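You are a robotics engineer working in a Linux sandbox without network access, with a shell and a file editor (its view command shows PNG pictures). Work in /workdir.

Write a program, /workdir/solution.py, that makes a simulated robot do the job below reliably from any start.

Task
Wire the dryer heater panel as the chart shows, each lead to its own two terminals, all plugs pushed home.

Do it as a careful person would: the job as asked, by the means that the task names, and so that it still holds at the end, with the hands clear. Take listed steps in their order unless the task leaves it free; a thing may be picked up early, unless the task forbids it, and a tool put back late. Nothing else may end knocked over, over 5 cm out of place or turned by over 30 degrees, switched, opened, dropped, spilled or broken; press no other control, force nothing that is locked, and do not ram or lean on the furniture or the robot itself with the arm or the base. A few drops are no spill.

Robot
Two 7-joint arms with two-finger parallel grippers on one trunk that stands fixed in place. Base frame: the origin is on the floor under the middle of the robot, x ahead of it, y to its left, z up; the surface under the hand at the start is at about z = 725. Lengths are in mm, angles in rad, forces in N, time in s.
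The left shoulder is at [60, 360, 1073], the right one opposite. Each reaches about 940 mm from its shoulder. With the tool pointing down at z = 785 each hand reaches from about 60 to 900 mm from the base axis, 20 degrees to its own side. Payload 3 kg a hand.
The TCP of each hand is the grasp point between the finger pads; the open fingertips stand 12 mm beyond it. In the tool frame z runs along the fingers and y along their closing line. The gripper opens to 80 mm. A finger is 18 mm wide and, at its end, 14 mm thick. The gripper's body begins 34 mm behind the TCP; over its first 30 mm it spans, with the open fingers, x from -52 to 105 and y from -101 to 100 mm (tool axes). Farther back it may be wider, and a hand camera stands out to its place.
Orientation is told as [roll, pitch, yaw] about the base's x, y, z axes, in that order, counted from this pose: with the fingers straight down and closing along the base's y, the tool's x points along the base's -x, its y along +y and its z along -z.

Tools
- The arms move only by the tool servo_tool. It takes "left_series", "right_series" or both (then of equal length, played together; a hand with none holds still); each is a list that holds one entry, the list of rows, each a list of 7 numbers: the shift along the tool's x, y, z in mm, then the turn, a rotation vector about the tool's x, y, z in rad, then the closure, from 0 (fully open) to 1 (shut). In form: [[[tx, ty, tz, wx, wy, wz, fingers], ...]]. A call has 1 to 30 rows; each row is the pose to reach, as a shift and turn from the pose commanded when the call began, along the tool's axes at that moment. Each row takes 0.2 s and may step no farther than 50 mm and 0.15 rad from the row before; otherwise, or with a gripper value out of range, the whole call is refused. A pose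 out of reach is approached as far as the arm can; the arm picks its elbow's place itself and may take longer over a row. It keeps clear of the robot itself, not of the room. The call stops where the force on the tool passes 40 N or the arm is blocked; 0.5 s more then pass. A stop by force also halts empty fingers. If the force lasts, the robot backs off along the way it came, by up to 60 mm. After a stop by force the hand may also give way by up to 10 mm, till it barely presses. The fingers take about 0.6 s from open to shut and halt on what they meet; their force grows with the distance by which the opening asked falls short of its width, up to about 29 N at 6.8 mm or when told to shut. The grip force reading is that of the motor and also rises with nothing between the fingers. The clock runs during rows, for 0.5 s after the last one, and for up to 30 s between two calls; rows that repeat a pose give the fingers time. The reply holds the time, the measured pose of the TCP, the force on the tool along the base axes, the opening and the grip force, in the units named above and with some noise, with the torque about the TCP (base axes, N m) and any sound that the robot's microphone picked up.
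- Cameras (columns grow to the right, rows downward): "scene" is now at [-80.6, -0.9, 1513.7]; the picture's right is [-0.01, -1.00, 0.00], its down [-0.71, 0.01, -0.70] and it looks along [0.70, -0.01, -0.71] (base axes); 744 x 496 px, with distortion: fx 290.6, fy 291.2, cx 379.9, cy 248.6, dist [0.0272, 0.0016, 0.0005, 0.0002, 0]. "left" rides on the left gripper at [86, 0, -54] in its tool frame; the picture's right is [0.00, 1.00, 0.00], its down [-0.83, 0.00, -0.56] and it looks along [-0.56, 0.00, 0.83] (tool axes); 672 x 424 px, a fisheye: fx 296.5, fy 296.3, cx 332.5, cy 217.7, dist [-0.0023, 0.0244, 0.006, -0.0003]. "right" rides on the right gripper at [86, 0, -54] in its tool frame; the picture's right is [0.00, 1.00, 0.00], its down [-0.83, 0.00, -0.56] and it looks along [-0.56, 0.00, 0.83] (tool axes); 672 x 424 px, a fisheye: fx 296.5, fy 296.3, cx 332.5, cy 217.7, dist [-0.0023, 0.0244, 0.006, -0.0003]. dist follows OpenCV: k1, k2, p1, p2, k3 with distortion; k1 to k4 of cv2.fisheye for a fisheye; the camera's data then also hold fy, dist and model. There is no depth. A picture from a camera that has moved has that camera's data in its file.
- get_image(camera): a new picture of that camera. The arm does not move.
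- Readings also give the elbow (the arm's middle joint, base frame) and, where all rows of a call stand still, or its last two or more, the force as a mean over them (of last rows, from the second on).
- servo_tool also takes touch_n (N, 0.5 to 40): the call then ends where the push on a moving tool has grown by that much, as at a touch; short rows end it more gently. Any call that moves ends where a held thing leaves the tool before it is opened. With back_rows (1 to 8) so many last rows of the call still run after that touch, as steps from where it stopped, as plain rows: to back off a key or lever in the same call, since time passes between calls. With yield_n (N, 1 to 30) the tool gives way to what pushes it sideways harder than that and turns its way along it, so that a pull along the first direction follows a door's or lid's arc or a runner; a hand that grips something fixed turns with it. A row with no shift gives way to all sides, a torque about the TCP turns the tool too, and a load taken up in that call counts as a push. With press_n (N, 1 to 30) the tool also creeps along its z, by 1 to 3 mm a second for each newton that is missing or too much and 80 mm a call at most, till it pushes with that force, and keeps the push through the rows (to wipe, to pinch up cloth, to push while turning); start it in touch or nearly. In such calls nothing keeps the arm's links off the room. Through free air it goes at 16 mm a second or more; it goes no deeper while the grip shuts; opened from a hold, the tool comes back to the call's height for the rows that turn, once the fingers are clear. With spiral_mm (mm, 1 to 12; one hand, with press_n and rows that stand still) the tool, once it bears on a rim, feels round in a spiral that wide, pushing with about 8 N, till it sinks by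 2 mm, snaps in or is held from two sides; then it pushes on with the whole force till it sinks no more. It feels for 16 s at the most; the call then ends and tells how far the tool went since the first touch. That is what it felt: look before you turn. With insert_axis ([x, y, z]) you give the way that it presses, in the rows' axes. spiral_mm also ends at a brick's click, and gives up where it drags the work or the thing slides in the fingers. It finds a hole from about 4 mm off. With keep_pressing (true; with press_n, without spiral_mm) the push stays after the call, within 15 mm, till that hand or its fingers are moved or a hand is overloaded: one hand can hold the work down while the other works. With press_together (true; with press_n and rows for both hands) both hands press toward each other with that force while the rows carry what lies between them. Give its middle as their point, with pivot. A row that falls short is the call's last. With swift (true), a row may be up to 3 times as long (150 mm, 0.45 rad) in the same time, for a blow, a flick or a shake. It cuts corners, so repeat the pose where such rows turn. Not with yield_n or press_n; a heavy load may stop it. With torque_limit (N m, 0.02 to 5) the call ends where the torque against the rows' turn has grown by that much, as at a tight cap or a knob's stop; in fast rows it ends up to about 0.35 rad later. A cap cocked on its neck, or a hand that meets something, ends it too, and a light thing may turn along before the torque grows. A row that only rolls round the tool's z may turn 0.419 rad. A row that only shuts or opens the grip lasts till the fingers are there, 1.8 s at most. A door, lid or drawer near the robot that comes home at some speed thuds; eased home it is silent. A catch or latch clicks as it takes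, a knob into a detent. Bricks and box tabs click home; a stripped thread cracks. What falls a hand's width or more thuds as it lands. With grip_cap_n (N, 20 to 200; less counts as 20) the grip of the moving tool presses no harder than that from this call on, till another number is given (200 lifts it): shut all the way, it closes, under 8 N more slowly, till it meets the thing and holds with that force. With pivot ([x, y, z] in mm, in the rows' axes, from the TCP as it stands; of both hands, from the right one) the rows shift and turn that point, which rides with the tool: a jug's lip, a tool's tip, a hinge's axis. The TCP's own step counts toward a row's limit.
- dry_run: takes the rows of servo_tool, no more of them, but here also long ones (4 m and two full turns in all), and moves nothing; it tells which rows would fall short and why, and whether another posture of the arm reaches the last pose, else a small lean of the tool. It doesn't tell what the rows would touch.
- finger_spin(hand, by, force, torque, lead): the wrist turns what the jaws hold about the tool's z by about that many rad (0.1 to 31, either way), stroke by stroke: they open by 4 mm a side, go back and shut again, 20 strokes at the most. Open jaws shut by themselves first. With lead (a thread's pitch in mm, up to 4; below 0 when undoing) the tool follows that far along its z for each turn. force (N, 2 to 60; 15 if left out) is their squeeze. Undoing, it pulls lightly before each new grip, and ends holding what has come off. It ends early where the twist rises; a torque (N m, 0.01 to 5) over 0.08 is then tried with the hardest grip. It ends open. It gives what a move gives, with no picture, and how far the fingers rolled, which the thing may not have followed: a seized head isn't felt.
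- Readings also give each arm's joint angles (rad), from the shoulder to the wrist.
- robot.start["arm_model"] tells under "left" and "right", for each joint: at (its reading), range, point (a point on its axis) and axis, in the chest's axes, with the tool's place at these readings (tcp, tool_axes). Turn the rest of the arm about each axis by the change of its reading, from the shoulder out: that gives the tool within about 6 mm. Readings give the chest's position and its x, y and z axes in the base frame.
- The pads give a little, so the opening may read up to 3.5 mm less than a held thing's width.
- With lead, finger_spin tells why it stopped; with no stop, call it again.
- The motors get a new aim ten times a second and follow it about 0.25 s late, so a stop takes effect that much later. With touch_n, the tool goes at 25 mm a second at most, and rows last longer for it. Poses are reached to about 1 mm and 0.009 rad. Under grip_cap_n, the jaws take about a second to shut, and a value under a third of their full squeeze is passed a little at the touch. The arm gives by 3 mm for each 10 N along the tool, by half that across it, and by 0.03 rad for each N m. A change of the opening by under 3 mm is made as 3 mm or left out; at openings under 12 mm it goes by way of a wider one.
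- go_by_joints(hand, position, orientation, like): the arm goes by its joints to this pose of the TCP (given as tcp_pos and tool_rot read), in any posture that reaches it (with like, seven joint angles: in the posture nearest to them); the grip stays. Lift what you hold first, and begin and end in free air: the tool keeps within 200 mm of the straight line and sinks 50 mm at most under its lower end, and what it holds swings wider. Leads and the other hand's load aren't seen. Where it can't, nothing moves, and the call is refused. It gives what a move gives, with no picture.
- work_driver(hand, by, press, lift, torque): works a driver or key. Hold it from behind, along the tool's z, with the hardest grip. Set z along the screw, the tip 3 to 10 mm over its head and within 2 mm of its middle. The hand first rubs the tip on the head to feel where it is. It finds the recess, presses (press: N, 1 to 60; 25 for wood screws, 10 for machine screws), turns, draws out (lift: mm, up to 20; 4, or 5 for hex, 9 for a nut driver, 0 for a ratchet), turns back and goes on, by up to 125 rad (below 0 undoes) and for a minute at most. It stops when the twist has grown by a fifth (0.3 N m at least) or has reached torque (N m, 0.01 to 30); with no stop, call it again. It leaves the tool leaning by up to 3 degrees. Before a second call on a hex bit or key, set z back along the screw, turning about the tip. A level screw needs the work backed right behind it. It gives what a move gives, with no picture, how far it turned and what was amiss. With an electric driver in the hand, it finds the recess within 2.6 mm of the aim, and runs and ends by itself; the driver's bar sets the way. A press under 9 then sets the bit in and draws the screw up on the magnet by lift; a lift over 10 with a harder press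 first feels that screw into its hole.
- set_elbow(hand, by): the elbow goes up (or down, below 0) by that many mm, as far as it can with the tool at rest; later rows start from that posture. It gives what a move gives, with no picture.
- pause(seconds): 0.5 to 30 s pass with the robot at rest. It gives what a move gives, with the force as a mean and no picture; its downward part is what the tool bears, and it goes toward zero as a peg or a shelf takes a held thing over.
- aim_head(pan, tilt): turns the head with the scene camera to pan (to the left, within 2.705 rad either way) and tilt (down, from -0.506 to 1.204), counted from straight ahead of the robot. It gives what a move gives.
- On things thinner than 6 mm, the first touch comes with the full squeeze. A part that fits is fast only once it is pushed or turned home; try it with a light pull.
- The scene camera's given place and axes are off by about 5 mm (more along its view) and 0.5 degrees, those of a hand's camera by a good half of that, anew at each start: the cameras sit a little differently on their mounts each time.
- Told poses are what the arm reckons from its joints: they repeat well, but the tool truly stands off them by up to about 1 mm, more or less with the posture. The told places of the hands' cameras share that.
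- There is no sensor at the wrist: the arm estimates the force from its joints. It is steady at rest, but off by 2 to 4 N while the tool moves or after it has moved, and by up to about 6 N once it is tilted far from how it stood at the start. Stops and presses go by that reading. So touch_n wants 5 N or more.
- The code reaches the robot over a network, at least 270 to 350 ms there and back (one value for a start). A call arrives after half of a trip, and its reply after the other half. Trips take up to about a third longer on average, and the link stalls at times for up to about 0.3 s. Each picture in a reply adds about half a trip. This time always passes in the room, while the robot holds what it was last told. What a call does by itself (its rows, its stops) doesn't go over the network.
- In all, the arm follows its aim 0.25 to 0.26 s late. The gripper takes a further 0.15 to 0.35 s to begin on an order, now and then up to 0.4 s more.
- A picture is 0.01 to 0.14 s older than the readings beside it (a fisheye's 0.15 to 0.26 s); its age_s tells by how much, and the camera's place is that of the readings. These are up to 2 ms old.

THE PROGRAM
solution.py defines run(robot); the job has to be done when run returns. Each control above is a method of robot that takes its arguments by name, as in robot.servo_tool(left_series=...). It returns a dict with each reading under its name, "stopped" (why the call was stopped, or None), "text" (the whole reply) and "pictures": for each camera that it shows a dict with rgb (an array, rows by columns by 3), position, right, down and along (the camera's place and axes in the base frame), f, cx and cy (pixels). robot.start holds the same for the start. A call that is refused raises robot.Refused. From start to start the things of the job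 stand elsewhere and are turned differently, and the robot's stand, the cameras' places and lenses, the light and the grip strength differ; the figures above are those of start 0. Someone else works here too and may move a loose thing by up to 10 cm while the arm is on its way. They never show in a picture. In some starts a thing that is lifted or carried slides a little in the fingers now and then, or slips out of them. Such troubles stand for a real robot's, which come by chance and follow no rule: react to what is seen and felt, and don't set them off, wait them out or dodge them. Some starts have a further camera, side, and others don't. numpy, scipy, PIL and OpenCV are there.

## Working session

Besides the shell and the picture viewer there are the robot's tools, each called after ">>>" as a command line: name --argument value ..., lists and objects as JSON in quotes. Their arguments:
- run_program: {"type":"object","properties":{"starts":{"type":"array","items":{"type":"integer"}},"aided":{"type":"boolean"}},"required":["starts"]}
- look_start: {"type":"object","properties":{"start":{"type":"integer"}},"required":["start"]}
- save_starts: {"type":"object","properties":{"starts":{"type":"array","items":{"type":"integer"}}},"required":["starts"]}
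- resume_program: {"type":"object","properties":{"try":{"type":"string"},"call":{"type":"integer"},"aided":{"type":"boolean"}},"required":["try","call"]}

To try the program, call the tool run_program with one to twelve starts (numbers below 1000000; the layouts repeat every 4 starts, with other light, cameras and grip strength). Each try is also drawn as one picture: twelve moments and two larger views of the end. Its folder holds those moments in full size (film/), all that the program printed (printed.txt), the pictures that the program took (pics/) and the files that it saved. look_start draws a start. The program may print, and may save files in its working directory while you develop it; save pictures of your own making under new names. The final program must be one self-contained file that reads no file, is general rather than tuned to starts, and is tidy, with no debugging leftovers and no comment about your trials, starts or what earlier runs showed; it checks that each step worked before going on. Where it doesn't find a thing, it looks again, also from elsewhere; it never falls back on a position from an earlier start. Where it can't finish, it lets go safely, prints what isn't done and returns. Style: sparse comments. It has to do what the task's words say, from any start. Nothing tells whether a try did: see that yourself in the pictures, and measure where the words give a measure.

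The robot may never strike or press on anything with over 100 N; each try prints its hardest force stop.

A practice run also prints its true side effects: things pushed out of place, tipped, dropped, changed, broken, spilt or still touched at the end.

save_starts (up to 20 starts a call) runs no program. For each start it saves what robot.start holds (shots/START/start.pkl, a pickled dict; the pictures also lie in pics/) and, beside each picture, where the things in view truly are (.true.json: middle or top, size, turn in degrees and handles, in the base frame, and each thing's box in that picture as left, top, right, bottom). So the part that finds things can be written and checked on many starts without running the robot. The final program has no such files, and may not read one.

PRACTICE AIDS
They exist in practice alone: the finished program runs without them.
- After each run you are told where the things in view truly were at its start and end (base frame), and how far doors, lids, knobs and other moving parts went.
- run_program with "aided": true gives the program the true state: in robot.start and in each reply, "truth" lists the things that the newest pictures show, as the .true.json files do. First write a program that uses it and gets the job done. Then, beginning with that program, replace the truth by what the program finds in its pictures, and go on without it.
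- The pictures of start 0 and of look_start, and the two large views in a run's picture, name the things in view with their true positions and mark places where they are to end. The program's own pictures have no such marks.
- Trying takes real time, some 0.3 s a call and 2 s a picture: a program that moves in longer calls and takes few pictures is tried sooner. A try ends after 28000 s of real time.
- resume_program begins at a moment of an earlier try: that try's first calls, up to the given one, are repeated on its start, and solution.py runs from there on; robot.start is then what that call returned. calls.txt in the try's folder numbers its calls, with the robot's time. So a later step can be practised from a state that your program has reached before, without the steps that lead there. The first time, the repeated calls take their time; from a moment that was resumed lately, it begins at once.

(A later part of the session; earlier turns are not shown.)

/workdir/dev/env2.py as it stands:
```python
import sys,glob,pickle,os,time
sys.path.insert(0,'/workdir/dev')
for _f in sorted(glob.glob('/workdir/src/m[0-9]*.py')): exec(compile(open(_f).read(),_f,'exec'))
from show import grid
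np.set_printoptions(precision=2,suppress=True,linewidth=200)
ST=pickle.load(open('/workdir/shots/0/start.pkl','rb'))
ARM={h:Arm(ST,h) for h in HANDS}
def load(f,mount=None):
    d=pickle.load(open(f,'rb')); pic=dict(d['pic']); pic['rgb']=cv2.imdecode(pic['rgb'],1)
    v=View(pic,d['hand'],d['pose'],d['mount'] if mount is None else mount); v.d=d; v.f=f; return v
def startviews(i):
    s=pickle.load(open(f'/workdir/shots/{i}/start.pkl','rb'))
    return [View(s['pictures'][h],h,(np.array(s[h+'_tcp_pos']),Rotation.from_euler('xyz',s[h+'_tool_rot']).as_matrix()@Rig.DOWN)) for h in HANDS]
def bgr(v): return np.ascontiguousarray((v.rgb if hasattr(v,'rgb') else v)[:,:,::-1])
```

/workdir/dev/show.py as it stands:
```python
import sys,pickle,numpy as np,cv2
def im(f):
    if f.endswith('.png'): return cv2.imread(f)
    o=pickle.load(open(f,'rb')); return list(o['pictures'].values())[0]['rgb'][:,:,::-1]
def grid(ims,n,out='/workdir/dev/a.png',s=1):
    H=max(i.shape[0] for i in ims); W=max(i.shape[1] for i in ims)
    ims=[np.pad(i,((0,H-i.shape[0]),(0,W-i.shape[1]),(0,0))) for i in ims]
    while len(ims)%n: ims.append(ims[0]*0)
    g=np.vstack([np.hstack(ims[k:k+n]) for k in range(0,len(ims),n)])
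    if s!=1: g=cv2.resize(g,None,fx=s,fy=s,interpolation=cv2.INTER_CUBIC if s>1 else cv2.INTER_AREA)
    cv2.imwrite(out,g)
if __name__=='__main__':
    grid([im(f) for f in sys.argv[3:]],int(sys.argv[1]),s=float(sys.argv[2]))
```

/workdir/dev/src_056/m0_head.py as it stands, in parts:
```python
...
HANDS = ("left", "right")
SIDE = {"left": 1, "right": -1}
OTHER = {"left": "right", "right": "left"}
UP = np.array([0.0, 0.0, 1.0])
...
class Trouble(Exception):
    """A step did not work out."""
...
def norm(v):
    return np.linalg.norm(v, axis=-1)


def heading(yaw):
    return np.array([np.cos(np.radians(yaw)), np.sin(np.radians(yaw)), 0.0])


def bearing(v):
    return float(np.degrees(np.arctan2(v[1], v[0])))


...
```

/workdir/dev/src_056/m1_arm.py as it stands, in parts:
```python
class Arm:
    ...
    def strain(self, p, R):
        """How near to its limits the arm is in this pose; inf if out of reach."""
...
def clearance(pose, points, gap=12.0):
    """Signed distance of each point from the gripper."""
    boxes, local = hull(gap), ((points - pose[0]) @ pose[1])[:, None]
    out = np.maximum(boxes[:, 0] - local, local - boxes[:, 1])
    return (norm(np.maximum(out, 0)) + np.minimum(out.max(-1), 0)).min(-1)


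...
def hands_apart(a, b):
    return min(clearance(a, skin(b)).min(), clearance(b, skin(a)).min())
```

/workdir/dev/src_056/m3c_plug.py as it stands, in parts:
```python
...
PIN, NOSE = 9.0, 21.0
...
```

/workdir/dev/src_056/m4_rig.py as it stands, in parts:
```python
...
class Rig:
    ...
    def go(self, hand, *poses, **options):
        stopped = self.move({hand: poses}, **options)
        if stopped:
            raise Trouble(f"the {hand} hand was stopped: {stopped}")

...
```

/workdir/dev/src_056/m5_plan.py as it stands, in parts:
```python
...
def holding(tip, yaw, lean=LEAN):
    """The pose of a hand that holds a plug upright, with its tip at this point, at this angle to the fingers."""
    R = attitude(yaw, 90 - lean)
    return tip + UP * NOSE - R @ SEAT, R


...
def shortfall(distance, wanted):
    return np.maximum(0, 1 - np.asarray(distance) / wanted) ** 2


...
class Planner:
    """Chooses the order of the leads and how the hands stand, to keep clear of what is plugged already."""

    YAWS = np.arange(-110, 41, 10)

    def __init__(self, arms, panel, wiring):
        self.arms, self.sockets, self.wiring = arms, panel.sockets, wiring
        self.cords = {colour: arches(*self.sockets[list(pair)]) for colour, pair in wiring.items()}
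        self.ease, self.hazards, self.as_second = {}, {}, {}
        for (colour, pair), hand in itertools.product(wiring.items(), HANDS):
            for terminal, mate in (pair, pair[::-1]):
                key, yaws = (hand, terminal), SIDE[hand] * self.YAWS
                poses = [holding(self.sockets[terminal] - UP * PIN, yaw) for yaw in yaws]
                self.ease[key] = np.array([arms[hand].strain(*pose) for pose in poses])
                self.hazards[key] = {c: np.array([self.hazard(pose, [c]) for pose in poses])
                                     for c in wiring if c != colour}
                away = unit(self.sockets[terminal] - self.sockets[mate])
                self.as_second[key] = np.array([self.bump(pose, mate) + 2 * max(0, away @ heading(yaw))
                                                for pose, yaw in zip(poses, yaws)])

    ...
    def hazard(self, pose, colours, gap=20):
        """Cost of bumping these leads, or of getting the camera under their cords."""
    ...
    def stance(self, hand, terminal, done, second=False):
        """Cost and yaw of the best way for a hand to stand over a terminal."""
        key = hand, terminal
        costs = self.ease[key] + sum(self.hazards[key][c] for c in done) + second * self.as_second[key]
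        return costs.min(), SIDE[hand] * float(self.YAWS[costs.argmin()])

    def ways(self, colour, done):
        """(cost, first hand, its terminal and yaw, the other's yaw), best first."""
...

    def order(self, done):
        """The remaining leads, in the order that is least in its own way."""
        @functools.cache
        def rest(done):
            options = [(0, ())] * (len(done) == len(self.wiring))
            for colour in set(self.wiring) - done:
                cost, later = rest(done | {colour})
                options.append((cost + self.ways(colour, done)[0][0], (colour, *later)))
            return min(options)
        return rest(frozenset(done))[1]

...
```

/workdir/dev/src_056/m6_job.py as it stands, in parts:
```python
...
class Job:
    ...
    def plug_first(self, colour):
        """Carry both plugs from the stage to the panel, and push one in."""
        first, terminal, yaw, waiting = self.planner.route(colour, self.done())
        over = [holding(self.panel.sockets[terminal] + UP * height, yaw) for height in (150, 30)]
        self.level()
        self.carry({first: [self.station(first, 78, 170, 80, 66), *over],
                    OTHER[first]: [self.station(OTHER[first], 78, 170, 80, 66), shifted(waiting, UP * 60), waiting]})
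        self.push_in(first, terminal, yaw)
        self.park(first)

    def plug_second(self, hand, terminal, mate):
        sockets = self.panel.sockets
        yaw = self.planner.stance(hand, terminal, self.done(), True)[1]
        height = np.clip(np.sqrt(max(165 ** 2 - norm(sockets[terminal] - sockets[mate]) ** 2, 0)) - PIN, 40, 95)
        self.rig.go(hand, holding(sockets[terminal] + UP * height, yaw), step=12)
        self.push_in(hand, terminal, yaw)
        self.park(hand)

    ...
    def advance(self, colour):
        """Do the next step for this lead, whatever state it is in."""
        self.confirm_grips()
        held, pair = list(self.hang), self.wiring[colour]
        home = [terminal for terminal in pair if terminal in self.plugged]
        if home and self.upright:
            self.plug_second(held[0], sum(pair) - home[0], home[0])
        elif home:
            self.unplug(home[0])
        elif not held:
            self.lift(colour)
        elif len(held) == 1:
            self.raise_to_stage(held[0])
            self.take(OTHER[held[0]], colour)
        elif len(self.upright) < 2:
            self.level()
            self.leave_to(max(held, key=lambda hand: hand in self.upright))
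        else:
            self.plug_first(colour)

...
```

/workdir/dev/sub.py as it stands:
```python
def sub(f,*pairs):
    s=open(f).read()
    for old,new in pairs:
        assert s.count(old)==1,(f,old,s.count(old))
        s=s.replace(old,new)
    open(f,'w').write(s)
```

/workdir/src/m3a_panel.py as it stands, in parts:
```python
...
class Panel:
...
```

```bash
cd /workdir; cp -r src dev/src_059; python3 - <<'EOF'
s=open('src/m5_plan.py').read()
i=s.index('    def order(self, done):')
s=s[:i]+'''    def waiting_pose(self, first, terminal, place):
        way, facing = self.WAITS[place]
        return holding(self.sockets[terminal] + heading(-SIDE[first] * way) * 130 + UP * 90, SIDE[first] * facing)

    @functools.cache
    def crowding(self, first, terminal, yaw):
        """For each waiting place, the cost of standing near the first hand or of bending the cord back."""
        over, costs = [holding(self.sockets[terminal] + UP * h, yaw) for h in (-PIN, 40)], []
        for place, (way, facing) in enumerate(self.WAITS):
            pose, toward = self.waiting_pose(first, terminal, place), heading(-SIDE[first] * way)
            costs.append(20 * shortfall(min(hands_apart(o, pose) for o in over), 70)
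                         + 0.3 * max(0, -toward @ heading(yaw)) + 0.3 * (1 + toward @ heading(SIDE[first] * facing)))
        return np.array(costs)

    @functools.cache
    def snagging(self, first, terminal, colour):
        """For each waiting place, the cost of meeting this lead there, or of hooking its arch on the way on."""
        arch, costs = self.cords[colour][2:5], []
        for place in range(len(self.WAITS)):
            pose = self.waiting_pose(first, terminal, place)
            course = np.linspace(pose[0] - UP * 30, self.sockets[self.mates[terminal]] + UP * 70, 40)[:, None, None]
            under = np.where(arch[..., 2] > course[..., 2], norm((arch - course)[..., :2]), np.inf).min((0, 2))
            costs.append(self.hazard(pose, [colour]) + 6 * shortfall(under, 25).mean())
        return np.array(costs)

    @functools.cache
    def arm_cost(self, first, terminal, yaw, place):
        """Cost of the arms being near each other or near their limits while the second hand waits."""
        second = OTHER[first]
        poses = {first: holding(self.sockets[terminal] - UP * PIN, yaw),
                 second: self.waiting_pose(first, terminal, place)}
        links = {hand: self.arms[hand].links(*poses[hand]) for hand in HANDS}
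        apart = min(hands_apart(*poses.values()), norm(links["left"][:, None] - links["right"]).min() - 150,
                    *(clearance(poses[hand], links[OTHER[hand]]).min() - 70 for hand in HANDS))
        return 20 * shortfall(apart, 70) + self.arms[second].strain(*poses[second])

    def waiting(self, first, terminal, yaw, later, done):
        """Cost and pose of the best place for the second hand to wait in while the first plug goes in."""
        costs = (self.crowding(first, terminal, yaw) + sum(self.snagging(first, terminal, c) for c in done)
                 + np.abs(SIDE[first] * self.WAITS[:, 1] - later) / 300)
        cost, place = min((costs[k] + self.arm_cost(first, terminal, yaw, k), k) for k in np.argsort(costs)[:8])
        return cost, self.waiting_pose(first, terminal, place)

    def route(self, colour, done):
        """The cost, and the hand that goes first, its terminal and yaw, and the pose that the other waits in."""
        best = (np.inf, None)
        for cost, first, a, yaw, later in self.ways(colour, done):
            if cost < best[0]:
                more, pose = self.waiting(first, a, yaw, later, done)
                best = min(best, (cost + more, (first, a, yaw, pose)), key=price)
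        return best

    def order(self, done):
        """The remaining leads, in the order that is least in its own way."""
        @functools.cache
        def rest(done):
            options = [(0, ())] * (len(done) == len(self.wiring))
            for colour in set(self.wiring) - done:
                cost, later = rest(done | {colour})
                options.append((cost + self.route(colour, done)[0], (colour, *later)))
            return min(options)
        return rest(frozenset(done))[1]


'''
s=s.replace('''    YAWS = np.arange(-110, 41, 10)
''','''    YAWS = np.arange(-110, 41, 10)
    WAITS = np.array(list(itertools.product(range(60, 151, 15), range(20, 101, 20))))  # way from the terminal, yaw
''').replace('''        self.ease, self.hazards, self.as_second = {}, {}, {}
''','''        self.mates = {a: b for pair in wiring.values() for a, b in (pair, pair[::-1])}
        self.ease, self.hazards, self.as_second = {}, {}, {}
''')
open('src/m5_plan.py','w').write(s)
EOF
cat > dev/t35.py <<'EOF'
exec(open('/workdir/dev/env2.py').read())
W=dict(red=(1,2),orange=(3,10),yellow=(5,11),blue=(4,9),purple=(7,8),white=(0,6))
t=time.time(); P=Planner(ARM,Panel([740,29.8,762],0),W); o=P.order([]); print('time',time.time()-t)
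for order in (o,('purple','blue','white','red','orange','yellow'),('purple','white','blue','red','orange','yellow')):
    done=[]; tot=0
    for c in order:
        cost,(first,a,yaw,pose)=P.route(c,done); tot+=cost
        later=P.stance(OTHER[first],P.mates[a],done,True)[1]
        k=int(np.argmin([norm(P.waiting_pose(first,a,k)[0]-pose[0])+norm(P.waiting_pose(first,a,k)[1]-pose[1]).sum() for k in range(35)]))
        print(c,'%.2f'%cost,first,a+1,yaw,'later',later,'wait',pose[0],'%.0f'%bearing(-pose[1][:,0]),{d:round(P.snagging(first,a,d)[k],2) for d in done},'crowd %.2f arm %.2f'%(P.crowding(first,a,yaw)[k],P.arm_cost(first,a,yaw,k))); done.append(c)
    print(tot)
EOF
python3 dev/t35.py; grep -B12 -A3 '^380 ' runs/058_start411/log.txt | cut -c1-90
```

```text
time 11.23742151260376
purple 0.09 right 9 70.0 later -90.0 wait [755.82 177.37 881.27] -80 {} crowd 0.00 arm 0.01
white 0.31 left 7 -90.0 later 10.0 wait [723.47  83.57 881.27] 60 {'purple': np.float64(0.01)} crowd 0.00 arm 0.02
red 1.62 right 3 80.0 later -50.0 wait [623.47 164.03 881.27] -60 {'purple': np.float64(0.0), 'white': np.float64(0.18)} crowd 0.00 arm 0.04
blue 3.02 right 5 110.0 later 40.0 wait [622.66  13.34 881.27] -40 {'purple': np.float64(0.0), 'white': np.float64(0.0), 'red': np.float64(0.0)} crowd 0.02 arm 0.04
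orange 1.91 right 11 110.0 later 30.0 wait [695.74  -7.32 881.27] -40 {'purple': np.float64(0.0), 'white': np.float64(0.0), 'red': np.float64(0.0), 'blue': np.float64(0.0)} crowd 0.00 arm 0.03
yellow 4.41 right 12 90.0 later 30.0 wait [696.55 -44.63 881.27] -60 {'purple': np.float64(0.0), 'white': np.float64(0.0), 'red': np.float64(0.0), 'blue': np.float64(2.19), 'orange': np.float64(1.49)} crowd 0.01 arm 0.11
11.370425544597955
purple 0.09 right 9 70.0 later -90.0 wait [755.82 177.37 881.27] -80 {} crowd 0.00 arm 0.01
blue 1.66 right 10 80.0 later -40.0 wait [723.47 126.03 881.27] -60 {'purple': np.float64(0.01)} crowd 0.00 arm 0.02
white 0.31 left 7 -90.0 later 10.0 wait [723.47  83.57 881.27] 60 {'purple': np.float64(0.01), 'blue': np.float64(0.0)} crowd 0.00 arm 0.02
red 7.77 right 2 30.0 later 0.0 wait [724.18 289.37 881.27] -100 {'purple': np.float64(0.0), 'blue': np.float64(0.0), 'white': np.float64(4.58)} crowd 0.44 arm 0.01
orange 1.91 right 11 110.0 later 30.0 wait [695.74  -7.32 881.27] -40 {'purple': np.float64(0.0), 'blue': np.float64(0.0), 'white': np.float64(0.0), 'red': np.float64(0.0)} crowd 0.00 arm 0.03
yellow 4.41 right 12 90.0 later 30.0 wait [696.55 -44.63 881.27] -60 {'purple': np.float64(0.0), 'blue': np.float64(2.19), 'white': np.float64(0.0), 'red': np.float64(0.0), 'orange': np.float64(1.49)} crowd 0.01 arm 0.11
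16.15738973431316
purple 0.09 right 9 70.0 later -90.0 wait [755.82 177.37 881.27] -80 {} crowd 0.00 arm 0.01
white 0.31 left 7 -90.0 later 10.0 wait [723.47  83.57 881.27] 60 {'purple': np.float64(0.01)} crowd 0.00 arm 0.02
blue 2.60 right 5 110.0 later 40.0 wait [622.66  13.34 881.27] -40 {'purple': np.float64(0.0), 'white': np.float64(0.0)} crowd 0.02 arm 0.04
red 7.77 right 2 30.0 later 0.0 wait [724.18 289.37 881.27] -100 {'purple': np.float64(0.0), 'white': np.float64(4.58), 'blue': np.float64(0.0)} crowd 0.44 arm 0.01
orange 1.91 right 11 110.0 later 30.0 wait [695.74  -7.32 881.27] -40 {'purple': np.float64(0.0), 'white': np.float64(0.0), 'blue': np.float64(0.0), 'red': np.float64(0.0)} crowd 0.00 arm 0.03
yellow 4.41 right 12 90.0 later 30.0 wait [696.55 -44.63 881.27] -60 {'purple': np.float64(0.0), 'white': np.float64(0.0), 'blue': np.float64(2.19), 'red': np.float64(0.0), 'orange': np.float64(1.49)} crowd 0.01 arm 0.11
17.09532979897841
368 left [790.1 203.9 786.4] F[-6.3  5.5 19.8] press<push_in<_pi []
369 left [790.  203.8 786.3] F[-3.6  4.8 20.9] press<push_in<_pi []
370 left [790.  203.5 784.4] F[-3.1  7.8 17.6] press<push_in<_pi []
371 left [789.9 203.2 784.2] F[-4.6  9.2 19.7] press<push_in<_pi []
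372 left [789.8 202.9 784.1] F[-5.  11.1 19.7] press<push_in<_pi []
373 left [789.7 202.8 784. ] F[-2.3 10.9 21. ] press<push_in<_pi []
374 left [789.7 202.6 784. ] F[-2.6 12.4 21.2] press<push_in<_pi []
375 left [789.8 202.5 784. ] F[-3.  14.  21.2] press<push_in<_pi []
376 left [789.8 202.5 783.9] F[-0.7  8.9 19.1] press<push_in<_pi []
377 left [789.7 202.6 783.9] F[-0.7  6.  20.6] press<push_in<_pi []
378 left [789.7 202.7 783.9] F[ 1.1  1.1 20.1] press<push_in<_pi []
379 left [789.4 203.1 783.7] F[ 3.5 -2.  20.7] press<push_in<_pi []
380 left [789.3 204.1 782. ] F[ 2.4 -3.8 16.9] press<push_in<_pi ['heard: snap']
381 left [789.5 204.2 781.9] F[-1.6 -1.6 19.4] firm_down<push_in<_pi []
382 left [789.4 204.2 781.9] F[ 4.5 -1.3  9.4] firm_down<push_in<_pi []
383 left [789.4 204.1 781.9] F[ 2.9 -0.7  6.7] firm_down<push_in<_pi []
```

```bash
cd /workdir; python3 - <<'EOF'
exec(open('dev/sub.py').read())
sub('src/m5_plan.py',
('''    @functools.cache
    def crowding(''','''    def course(self, start, terminal, yaw):
        """Poses from where the second hand waits to over its terminal, as high above the leads as its cord allows."""
        end, anchor, poses = holding(self.sockets[terminal], yaw), self.sockets[self.mates[terminal]], []
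        for p, R in (between(start, end, share) for share in np.linspace(0, 1, 13)):
            height = np.sqrt(max(175 ** 2 - norm((p - anchor)[:2]) ** 2, 0)) - PIN
            poses.append((np.r_[p[:2], end[0][2] + np.clip(height, 40, 135)], R))
        return poses

    @functools.cache
    def crowding('''),
('''            course = np.linspace(pose[0] - UP * 30, self.sockets[self.mates[terminal]] + UP * 70, 40)[:, None, None]
            under = np.where(arch[..., 2] > course[..., 2], norm((arch - course)[..., :2]), np.inf).min((0, 2))
            costs.append(self.hazard(pose, [colour]) + 6 * shortfall(under, 25).mean())
''','''            tips = np.array([p - UP * 30 for p, _ in [pose, *self.course(pose, self.mates[terminal], 0)]])
            apart = arch - tips[:, None, None]
            under = np.where(apart[..., 2] > 0, norm(apart[..., :2]), np.inf).min((0, 2))
            costs.append(self.hazard(pose, [colour]) + 6 * shortfall(under, 30).mean())
'''))
sub('src/m6_job.py',
('''        first, terminal, yaw, waiting = self.planner.route(colour, self.done())
''','''        cost, route = self.planner.route(colour, self.done())
        if not np.isfinite(cost):
            raise Trouble(f"the {colour} lead's terminals are out of reach")
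        first, terminal, yaw, waiting = route
'''),
('''    def plug_second(self, hand, terminal, mate):
        sockets = self.panel.sockets
        yaw = self.planner.stance(hand, terminal, self.done(), True)[1]
        height = np.clip(np.sqrt(max(165 ** 2 - norm(sockets[terminal] - sockets[mate]) ** 2, 0)) - PIN, 40, 95)
        self.rig.go(hand, holding(sockets[terminal] + UP * height, yaw), step=12)
''','''    def plug_second(self, hand, terminal):
        yaw = self.planner.stance(hand, terminal, self.done(), True)[1]
        self.rig.go(hand, *self.planner.course(self.rig.pose(hand), terminal, yaw), step=12)
'''),
('self.plug_second(held[0], sum(pair) - home[0], home[0])','self.plug_second(held[0], self.planner.mates[home[0]])'))
EOF
python3 dev/t35.py | sed 's/np.float64//g'; python3 - <<'EOF'
import glob,re,numpy as np
np.set_printoptions(precision=1,suppress=True,linewidth=200)
rows=[]
for f in sorted(glob.glob('/workdir/runs/05[4578]_*/log.txt')):
    L=[]
    for l in open(f):
        m=re.match(r'(\d+) (\w+) \[(.*?)\] F\[(.*?)\] (\S+) (.*)',l)
        if m: L.append((int(m[1]),m[2],np.array(m[3].split(),float),np.array(m[4].split(),float),m[5],m[6]))
    for i,r in enumerate(L):
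        if 'snap' in r[5] and r[4].startswith('press'):
            j=k=i
            while not L[j+1][4].startswith('fingers'): j+=1
            while L[k][4].startswith('press'): k-=1
            jam=[x[2][2] for x in L[k:i] if x[3][2]>4]
            rows.append((L[k][2][2]-L[j][2][2],(jam[0] if jam else np.nan)-L[j][2][2],f[14:26],r[0]))
a=np.array([r[:2] for r in rows]); print('from probe end',np.percentile(a[:,0],[0,1,5,50,95,100])); print('from first jam',np.nanpercentile(a[:,1],[0,1,5,50,95,100]),np.isnan(a[:,1]).sum())
for r in sorted(rows)[:4]: print(r)
EOF
python3 - <<'EOF'
import glob,os
d='/workdir/runs/059_start509'
calls=[l.split() for l in open(d+'/calls.txt')]
gi=[c for c in calls if c[3]=='get_image']
ps=sorted([os.path.basename(f)[:-4] for f in glob.glob(d+'/pics/*.png') if not os.path.basename(f).startswith('000')],key=lambda s:int(s.split('_')[0]))
print([(c[0],p) for c,p in zip(gi,ps)][-16:])
EOF
```

```text
time 12.936679363250732
purple 0.09 right 9 70.0 later -90.0 wait [755.82 177.37 881.27] -80 {} crowd 0.00 arm 0.01
white 0.31 left 7 -90.0 later 10.0 wait [723.47  83.57 881.27] 60 {'purple': (0.01)} crowd 0.00 arm 0.02
red 1.45 right 3 80.0 later -50.0 wait [623.47 164.03 881.27] -60 {'purple': (0.0), 'white': (0.0)} crowd 0.00 arm 0.04
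blue 1.87 right 10 80.0 later -40.0 wait [854.47 126.39 881.27] -80 {'purple': (0.02), 'white': (0.0), 'red': (0.0)} crowd 0.07 arm 0.08
orange 1.93 right 11 110.0 later 30.0 wait [695.74  -7.32 881.27] -40 {'purple': (0.0), 'white': (0.0), 'red': (0.0), 'blue': (0.02)} crowd 0.00 arm 0.03
yellow 3.83 right 12 90.0 later 30.0 wait [696.55 -44.63 881.27] -60 {'purple': (0.0), 'white': (0.0), 'red': (0.0), 'blue': (1.53), 'orange': (1.57)} crowd 0.01 arm 0.11
9.476653936210006
purple 0.09 right 9 70.0 later -90.0 wait [755.82 177.37 881.27] -80 {} crowd 0.00 arm 0.01
blue 1.66 right 10 80.0 later -40.0 wait [723.47 126.03 881.27] -60 {'purple': (0.01)} crowd 0.00 arm 0.02
white 0.31 left 7 -90.0 later 10.0 wait [723.47  83.57 881.27] 60 {'purple': (0.01), 'blue': (0.0)} crowd 0.00 arm 0.02
red 3.19 right 2 30.0 later 0.0 wait [724.18 289.37 881.27] -100 {'purple': (0.0), 'blue': (0.0), 'white': (0.0)} crowd 0.44 arm 0.01
orange 1.93 right 11 110.0 later 30.0 wait [695.74  -7.32 881.27] -40 {'purple': (0.0), 'blue': (0.02), 'white': (0.0), 'red': (0.0)} crowd 0.00 arm 0.03
yellow 3.83 right 12 90.0 later 30.0 wait [696.55 -44.63 881.27] -60 {'purple': (0.0), 'blue': (1.53), 'white': (0.0), 'red': (0.0), 'orange': (1.57)} crowd 0.01 arm 0.11
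11.013746579252235
purple 0.09 right 9 70.0 later -90.0 wait [755.82 177.37 881.27] -80 {} crowd 0.00 arm 0.01
white 0.31 left 7 -90.0 later 10.0 wait [723.47  83.57 881.27] 60 {'purple': (0.01)} crowd 0.00 arm 0.02
blue 1.87 right 10 80.0 later -40.0 wait [854.47 126.39 881.27] -80 {'purple': (0.02), 'white': (0.0)} crowd 0.07 arm 0.08
red 3.19 right 2 30.0 later 0.0 wait [724.18 289.37 881.27] -100 {'purple': (0.0), 'white': (0.0), 'blue': (0.0)} crowd 0.44 arm 0.01
orange 1.93 right 11 110.0 later 30.0 wait [695.74  -7.32 881.27] -40 {'purple': (0.0), 'white': (0.0), 'blue': (0.02), 'red': (0.0)} crowd 0.00 arm 0.03
yellow 3.83 right 12 90.0 later 30.0 wait [696.55 -44.63 881.27] -60 {'purple': (0.0), 'white': (0.0), 'blue': (1.53), 'red': (0.0), 'orange': (1.57)} crowd 0.01 arm 0.11
11.22108381874927
from probe end [3.1 4.3 4.4 4.9 7.4 8.7]
from first jam [3.2 4.3 4.5 5.  6.9 8.5] 0
(np.float64(3.1000000000000227), np.float64(3.199999999999932), '055_start217', 271)
(np.float64(4.2000000000000455), np.float64(4.2999999999999545), '054_start215', 536)
(np.float64(4.2999999999999545), np.float64(4.2999999999999545), '054_start204', 754)
(np.float64(4.2999999999999545), np.float64(4.2999999999999545), '057_start309', 129)
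[('774', '835_left'), ('800', '862_left'), ('805', '867_right'), ('819', '881_right'), ('822', '884_right'), ('825', '887_right'), ('828', '890_right'), ('829', '891_left'), ('834', '897_left'), ('840', '903_left'), ('845', '908_left'), ('847', '910_left'), ('880', '944_right'), ('882', '946_right'), ('910', '974_left'), ('915', '979_right')]
```

```bash
cd /workdir; ls; ls src dev | head -120; wc -l src/*.py solution.py; cat build.sh
```

```text
__pycache__
build.sh
dev
pics
runs
shots
solution.py
src
start0
dev:
a.png
b.png
base.py
cal0.pkl
cal1.pkl
cal13.pkl
cal14.pkl
cal18.pkl
cal2.pkl
cal3.pkl
cal4.pkl
cal5.pkl
cal6.pkl
cal7.pkl
cal9.pkl
cam.py
e1.py
e2.py
e3.py
e4.py
e5.py
e6.py
e7.py
e8.py
env.py
env2.py
final_051.py
final_056.py
final_059.py
geo.py
kin.py
lg.sh
m3c_new.py
m5_old.py
m6_old.py
mont.py
o0.txt
o1.txt
o2.txt
pv.py
show.py
sights.pkl
src_039
src_051
src_056
src_059
st.py
st2.py
start0.py
sub.py
sv.py
t1.py
t10.py
t11.py
t12.py
t13.py
t14.py
t15.py
t16.py
t17.py
t18.py
t19.py
t2.py
t20.py
t21.py
t22.py
t23.py
t24.py
t25.py
t26.py
t27.py
t28.py
t29.py
t3.py
t30.py
t31.py
t32.py
t33.py
t34.py
t35.py
t4.py
t5.py
t6.py
t7.py
t8.py
t9.py
x1.py
x10.py
x11.py
x12.py
x13.py
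x14.py
x2.py
x3.py
x4.py
x5.py
x6.py
x7.py
x8.py
x9.py

src:
dbg.py
m0_head.py
m1_arm.py
m2_cam.py
m3a_panel.py
m3b_leads.py
m3c_plug.py
m3d_chart.py
m4_rig.py
m5_plan.py
m6_job.py
    38 src/dbg.py
    66 src/m0_head.py
    98 src/m1_arm.py
    46 src/m2_cam.py
   146 src/m3a_panel.py
    94 src/m3b_leads.py
   118 src/m3c_plug.py
    56 src/m3d_chart.py
   134 src/m4_rig.py
   164 src/m5_plan.py
   548 src/m6_job.py
  1433 solution.py
  2941 total
#!/bin/bash
cd /workdir
if [ $# = 0 ]; then cat src/m[0-9]*.py | grep -v '  # dev$' | sed -e :a -e '/^\n*$/{$d;N;ba' -e '}' > solution.py; else cat src/m[0-9]*.py "$@" > solution.py; fi
python3 -m py_compile solution.py && wc -l solution.py
```

```bash
cd /workdir; cat src/m5_plan.py
```

```text
# ----------------------------------------------------------------- planning

LEAN = 23.5
SEAT = np.array([0.5, 0.0, 8.8])


def holding(tip, yaw, lean=LEAN):
    """The pose of a hand that holds a plug upright, with its tip at this point, at this angle to the fingers."""
    R = attitude(yaw, 90 - lean)
    return tip + UP * NOSE - R @ SEAT, R


def approach(hand):
    """The way that a hand goes to a hanging plug, and the side of it that the hand keeps to."""
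    yaw = -85 * SIDE[hand]
    return heading(yaw), -heading(yaw + 90) * SIDE[hand]


def shortfall(distance, wanted):
    return np.maximum(0, 1 - np.asarray(distance) / wanted) ** 2


def price(option):
    return option[0]


def shifted(pose, by):
    return pose[0] + by, pose[1]


def arches(a, b):
    """Courses that a cord between two terminals may take, from upright to fallen over either way."""
    share, flop = np.linspace(0, 1, 17)[:, None], np.radians(np.arange(-75, 76, 25))[:, None, None]
    rise = 1.75 * np.sqrt(max(CORD ** 2 - 1.1 * norm(b - a) ** 2, 0)) * share * (1 - share)
    sideways = unit(np.cross(UP, b - a))
    return a + (b - a) * share ** 2 * (3 - 2 * share) + UP * 33 + rise * (UP * np.cos(flop) + sideways * np.sin(flop))


class Planner:
    """Chooses the order of the leads and how the hands stand, to keep clear of what is plugged already."""

    YAWS = np.arange(-110, 41, 10)
    WAITS = np.array(list(itertools.product(range(60, 151, 15), range(20, 101, 20))))  # way from the terminal, yaw

    def __init__(self, arms, panel, wiring):
        self.arms, self.sockets, self.wiring = arms, panel.sockets, wiring
        self.cords = {colour: arches(*self.sockets[list(pair)]) for colour, pair in wiring.items()}
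        self.mates = {a: b for pair in wiring.values() for a, b in (pair, pair[::-1])}
        self.ease, self.hazards, self.as_second = {}, {}, {}
        for (colour, pair), hand in itertools.product(wiring.items(), HANDS):
            for terminal, mate in (pair, pair[::-1]):
                key, yaws = (hand, terminal), SIDE[hand] * self.YAWS
                poses = [holding(self.sockets[terminal] - UP * PIN, yaw) for yaw in yaws]
                self.ease[key] = np.array([arms[hand].strain(*pose) for pose in poses])
                self.hazards[key] = {c: np.array([self.hazard(pose, [c]) for pose in poses])
                                     for c in wiring if c != colour}
                away = unit(self.sockets[terminal] - self.sockets[mate])
                self.as_second[key] = np.array([self.bump(pose, mate) + 2 * max(0, away @ heading(yaw))
                                                for pose, yaw in zip(poses, yaws)])

    def bump(self, pose, terminal, gap=20):
        """Cost of the gripper coming near a seated plug."""
        room = clearance(pose, self.sockets[terminal] + np.outer([4, 14, 24, 33], UP), gap) - [6, 6, 6, 2]
        return 5 * shortfall(room, 6).sum() + 0.2 * shortfall(room, 20).sum()

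    def hazard(self, pose, colours, gap=20):
        """Cost of bumping these leads, or of getting the camera under their cords."""
        cost, back = 0, unit(pose[1][:, 0] * [1, 1, 0])
        for colour in colours:
            cords = self.cords[colour]
            behind, aside, above = np.moveaxis((cords - pose[0]) @ np.c_[back, np.cross(UP, back), UP], -1, 0)
            cost += 20 * ((behind > 45) & (behind < 150) & (np.abs(aside) < 32) & (above > -10)).any(1).mean()
            cost += 0.02 * shortfall(clearance(pose, cords.reshape(-1, 3), gap), 15).sum()
            cost += sum(self.bump(pose, terminal, gap) for terminal in self.wiring[colour])
        return cost

    def stance(self, hand, terminal, done, second=False):
        """Cost and yaw of the best way for a hand to stand over a terminal."""
        key = hand, terminal
        costs = self.ease[key] + sum(self.hazards[key][c] for c in done) + second * self.as_second[key]
        return costs.min(), SIDE[hand] * float(self.YAWS[costs.argmin()])

    def ways(self, colour, done):
        """(cost, first hand, its terminal and yaw, the other's yaw), best first."""
        found, pair = [], self.wiring[colour]
        for first, (a, b) in itertools.product(HANDS, (pair, pair[::-1])):
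            (cost, yaw), (more, later) = self.stance(first, a, done), self.stance(OTHER[first], b, done, True)
            crossed = SIDE[first] * (self.sockets[b] - self.sockets[a])[1] > 30
            found.append((cost + more + 1.5 * crossed, first, a, yaw, later))
        return sorted(found)

    def waiting_pose(self, first, terminal, place):
        way, facing = self.WAITS[place]
        return holding(self.sockets[terminal] + heading(-SIDE[first] * way) * 130 + UP * 90, SIDE[first] * facing)

    def course(self, start, terminal, yaw):
        """Poses from where the second hand waits to over its terminal, as high above the leads as its cord allows."""
        end, anchor, poses = holding(self.sockets[terminal], yaw), self.sockets[self.mates[terminal]], []
        for p, R in (between(start, end, share) for share in np.linspace(0, 1, 13)):
            height = np.sqrt(max(175 ** 2 - norm((p - anchor)[:2]) ** 2, 0)) - PIN
            poses.append((np.r_[p[:2], end[0][2] + np.clip(height, 40, 135)], R))
        return poses

    @functools.cache
    def crowding(self, first, terminal, yaw):
        """For each waiting place, the cost of standing near the first hand or of bending the cord back."""
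        over, costs = [holding(self.sockets[terminal] + UP * h, yaw) for h in (-PIN, 40)], []
        for place, (way, facing) in enumerate(self.WAITS):
            pose, toward = self.waiting_pose(first, terminal, place), heading(-SIDE[first] * way)
            costs.append(20 * shortfall(min(hands_apart(o, pose) for o in over), 70)
                         + 0.3 * max(0, -toward @ heading(yaw)) + 0.3 * (1 + toward @ heading(SIDE[first] * facing)))
        return np.array(costs)

    @functools.cache
    def snagging(self, first, terminal, colour):
        """For each waiting place, the cost of meeting this lead there, or of hooking its arch on the way on."""
        arch, costs = self.cords[colour][2:5], []
        for place in range(len(self.WAITS)):
            pose = self.waiting_pose(first, terminal, place)
            tips = np.array([p - UP * 30 for p, _ in [pose, *self.course(pose, self.mates[terminal], 0)]])
            apart = arch - tips[:, None, None]
            under = np.where(apart[..., 2] > 0, norm(apart[..., :2]), np.inf).min((0, 2))
            costs.append(self.hazard(pose, [colour]) + 6 * shortfall(under, 30).mean())
        return np.array(costs)

    @functools.cache
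    def arm_cost(self, first, terminal, yaw, place):
        """Cost of the arms being near each other or near their limits while the second hand waits."""
        second = OTHER[first]
        poses = {first: holding(self.sockets[terminal] - UP * PIN, yaw),
                 second: self.waiting_pose(first, terminal, place)}
        links = {hand: self.arms[hand].links(*poses[hand]) for hand in HANDS}
        apart = min(hands_apart(*poses.values()), norm(links["left"][:, None] - links["right"]).min() - 150,
                    *(clearance(poses[hand], links[OTHER[hand]]).min() - 70 for hand in HANDS))
        return 20 * shortfall(apart, 70) + self.arms[second].strain(*poses[second])

    def waiting(self, first, terminal, yaw, later, done):
        """Cost and pose of the best place for the second hand to wait in while the first plug goes in."""
        costs = (self.crowding(first, terminal, yaw) + sum(self.snagging(first, terminal, c) for c in done)
                 + np.abs(SIDE[first] * self.WAITS[:, 1] - later) / 300)
        cost, place = min((costs[k] + self.arm_cost(first, terminal, yaw, k), k) for k in np.argsort(costs)[:8])
        return cost, self.waiting_pose(first, terminal, place)

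    def route(self, colour, done):
        """The cost, and the hand that goes first, its terminal and yaw, and the pose that the other waits in."""
        best = (np.inf, None)
        for cost, first, a, yaw, later in self.ways(colour, done):
            if cost < best[0]:
                more, pose = self.waiting(first, a, yaw, later, done)
                best = min(best, (cost + more, (first, a, yaw, pose)), key=price)
        return best

    def order(self, done):
        """The remaining leads, in the order that is least in its own way."""
        @functools.cache
        def rest(done):
            options = [(0, ())] * (len(done) == len(self.wiring))
            for colour in set(self.wiring) - done:
                cost, later = rest(done | {colour})
                options.append((cost + self.route(colour, done)[0], (colour, *later)))
            return min(options)
        return rest(frozenset(done))[1]
```

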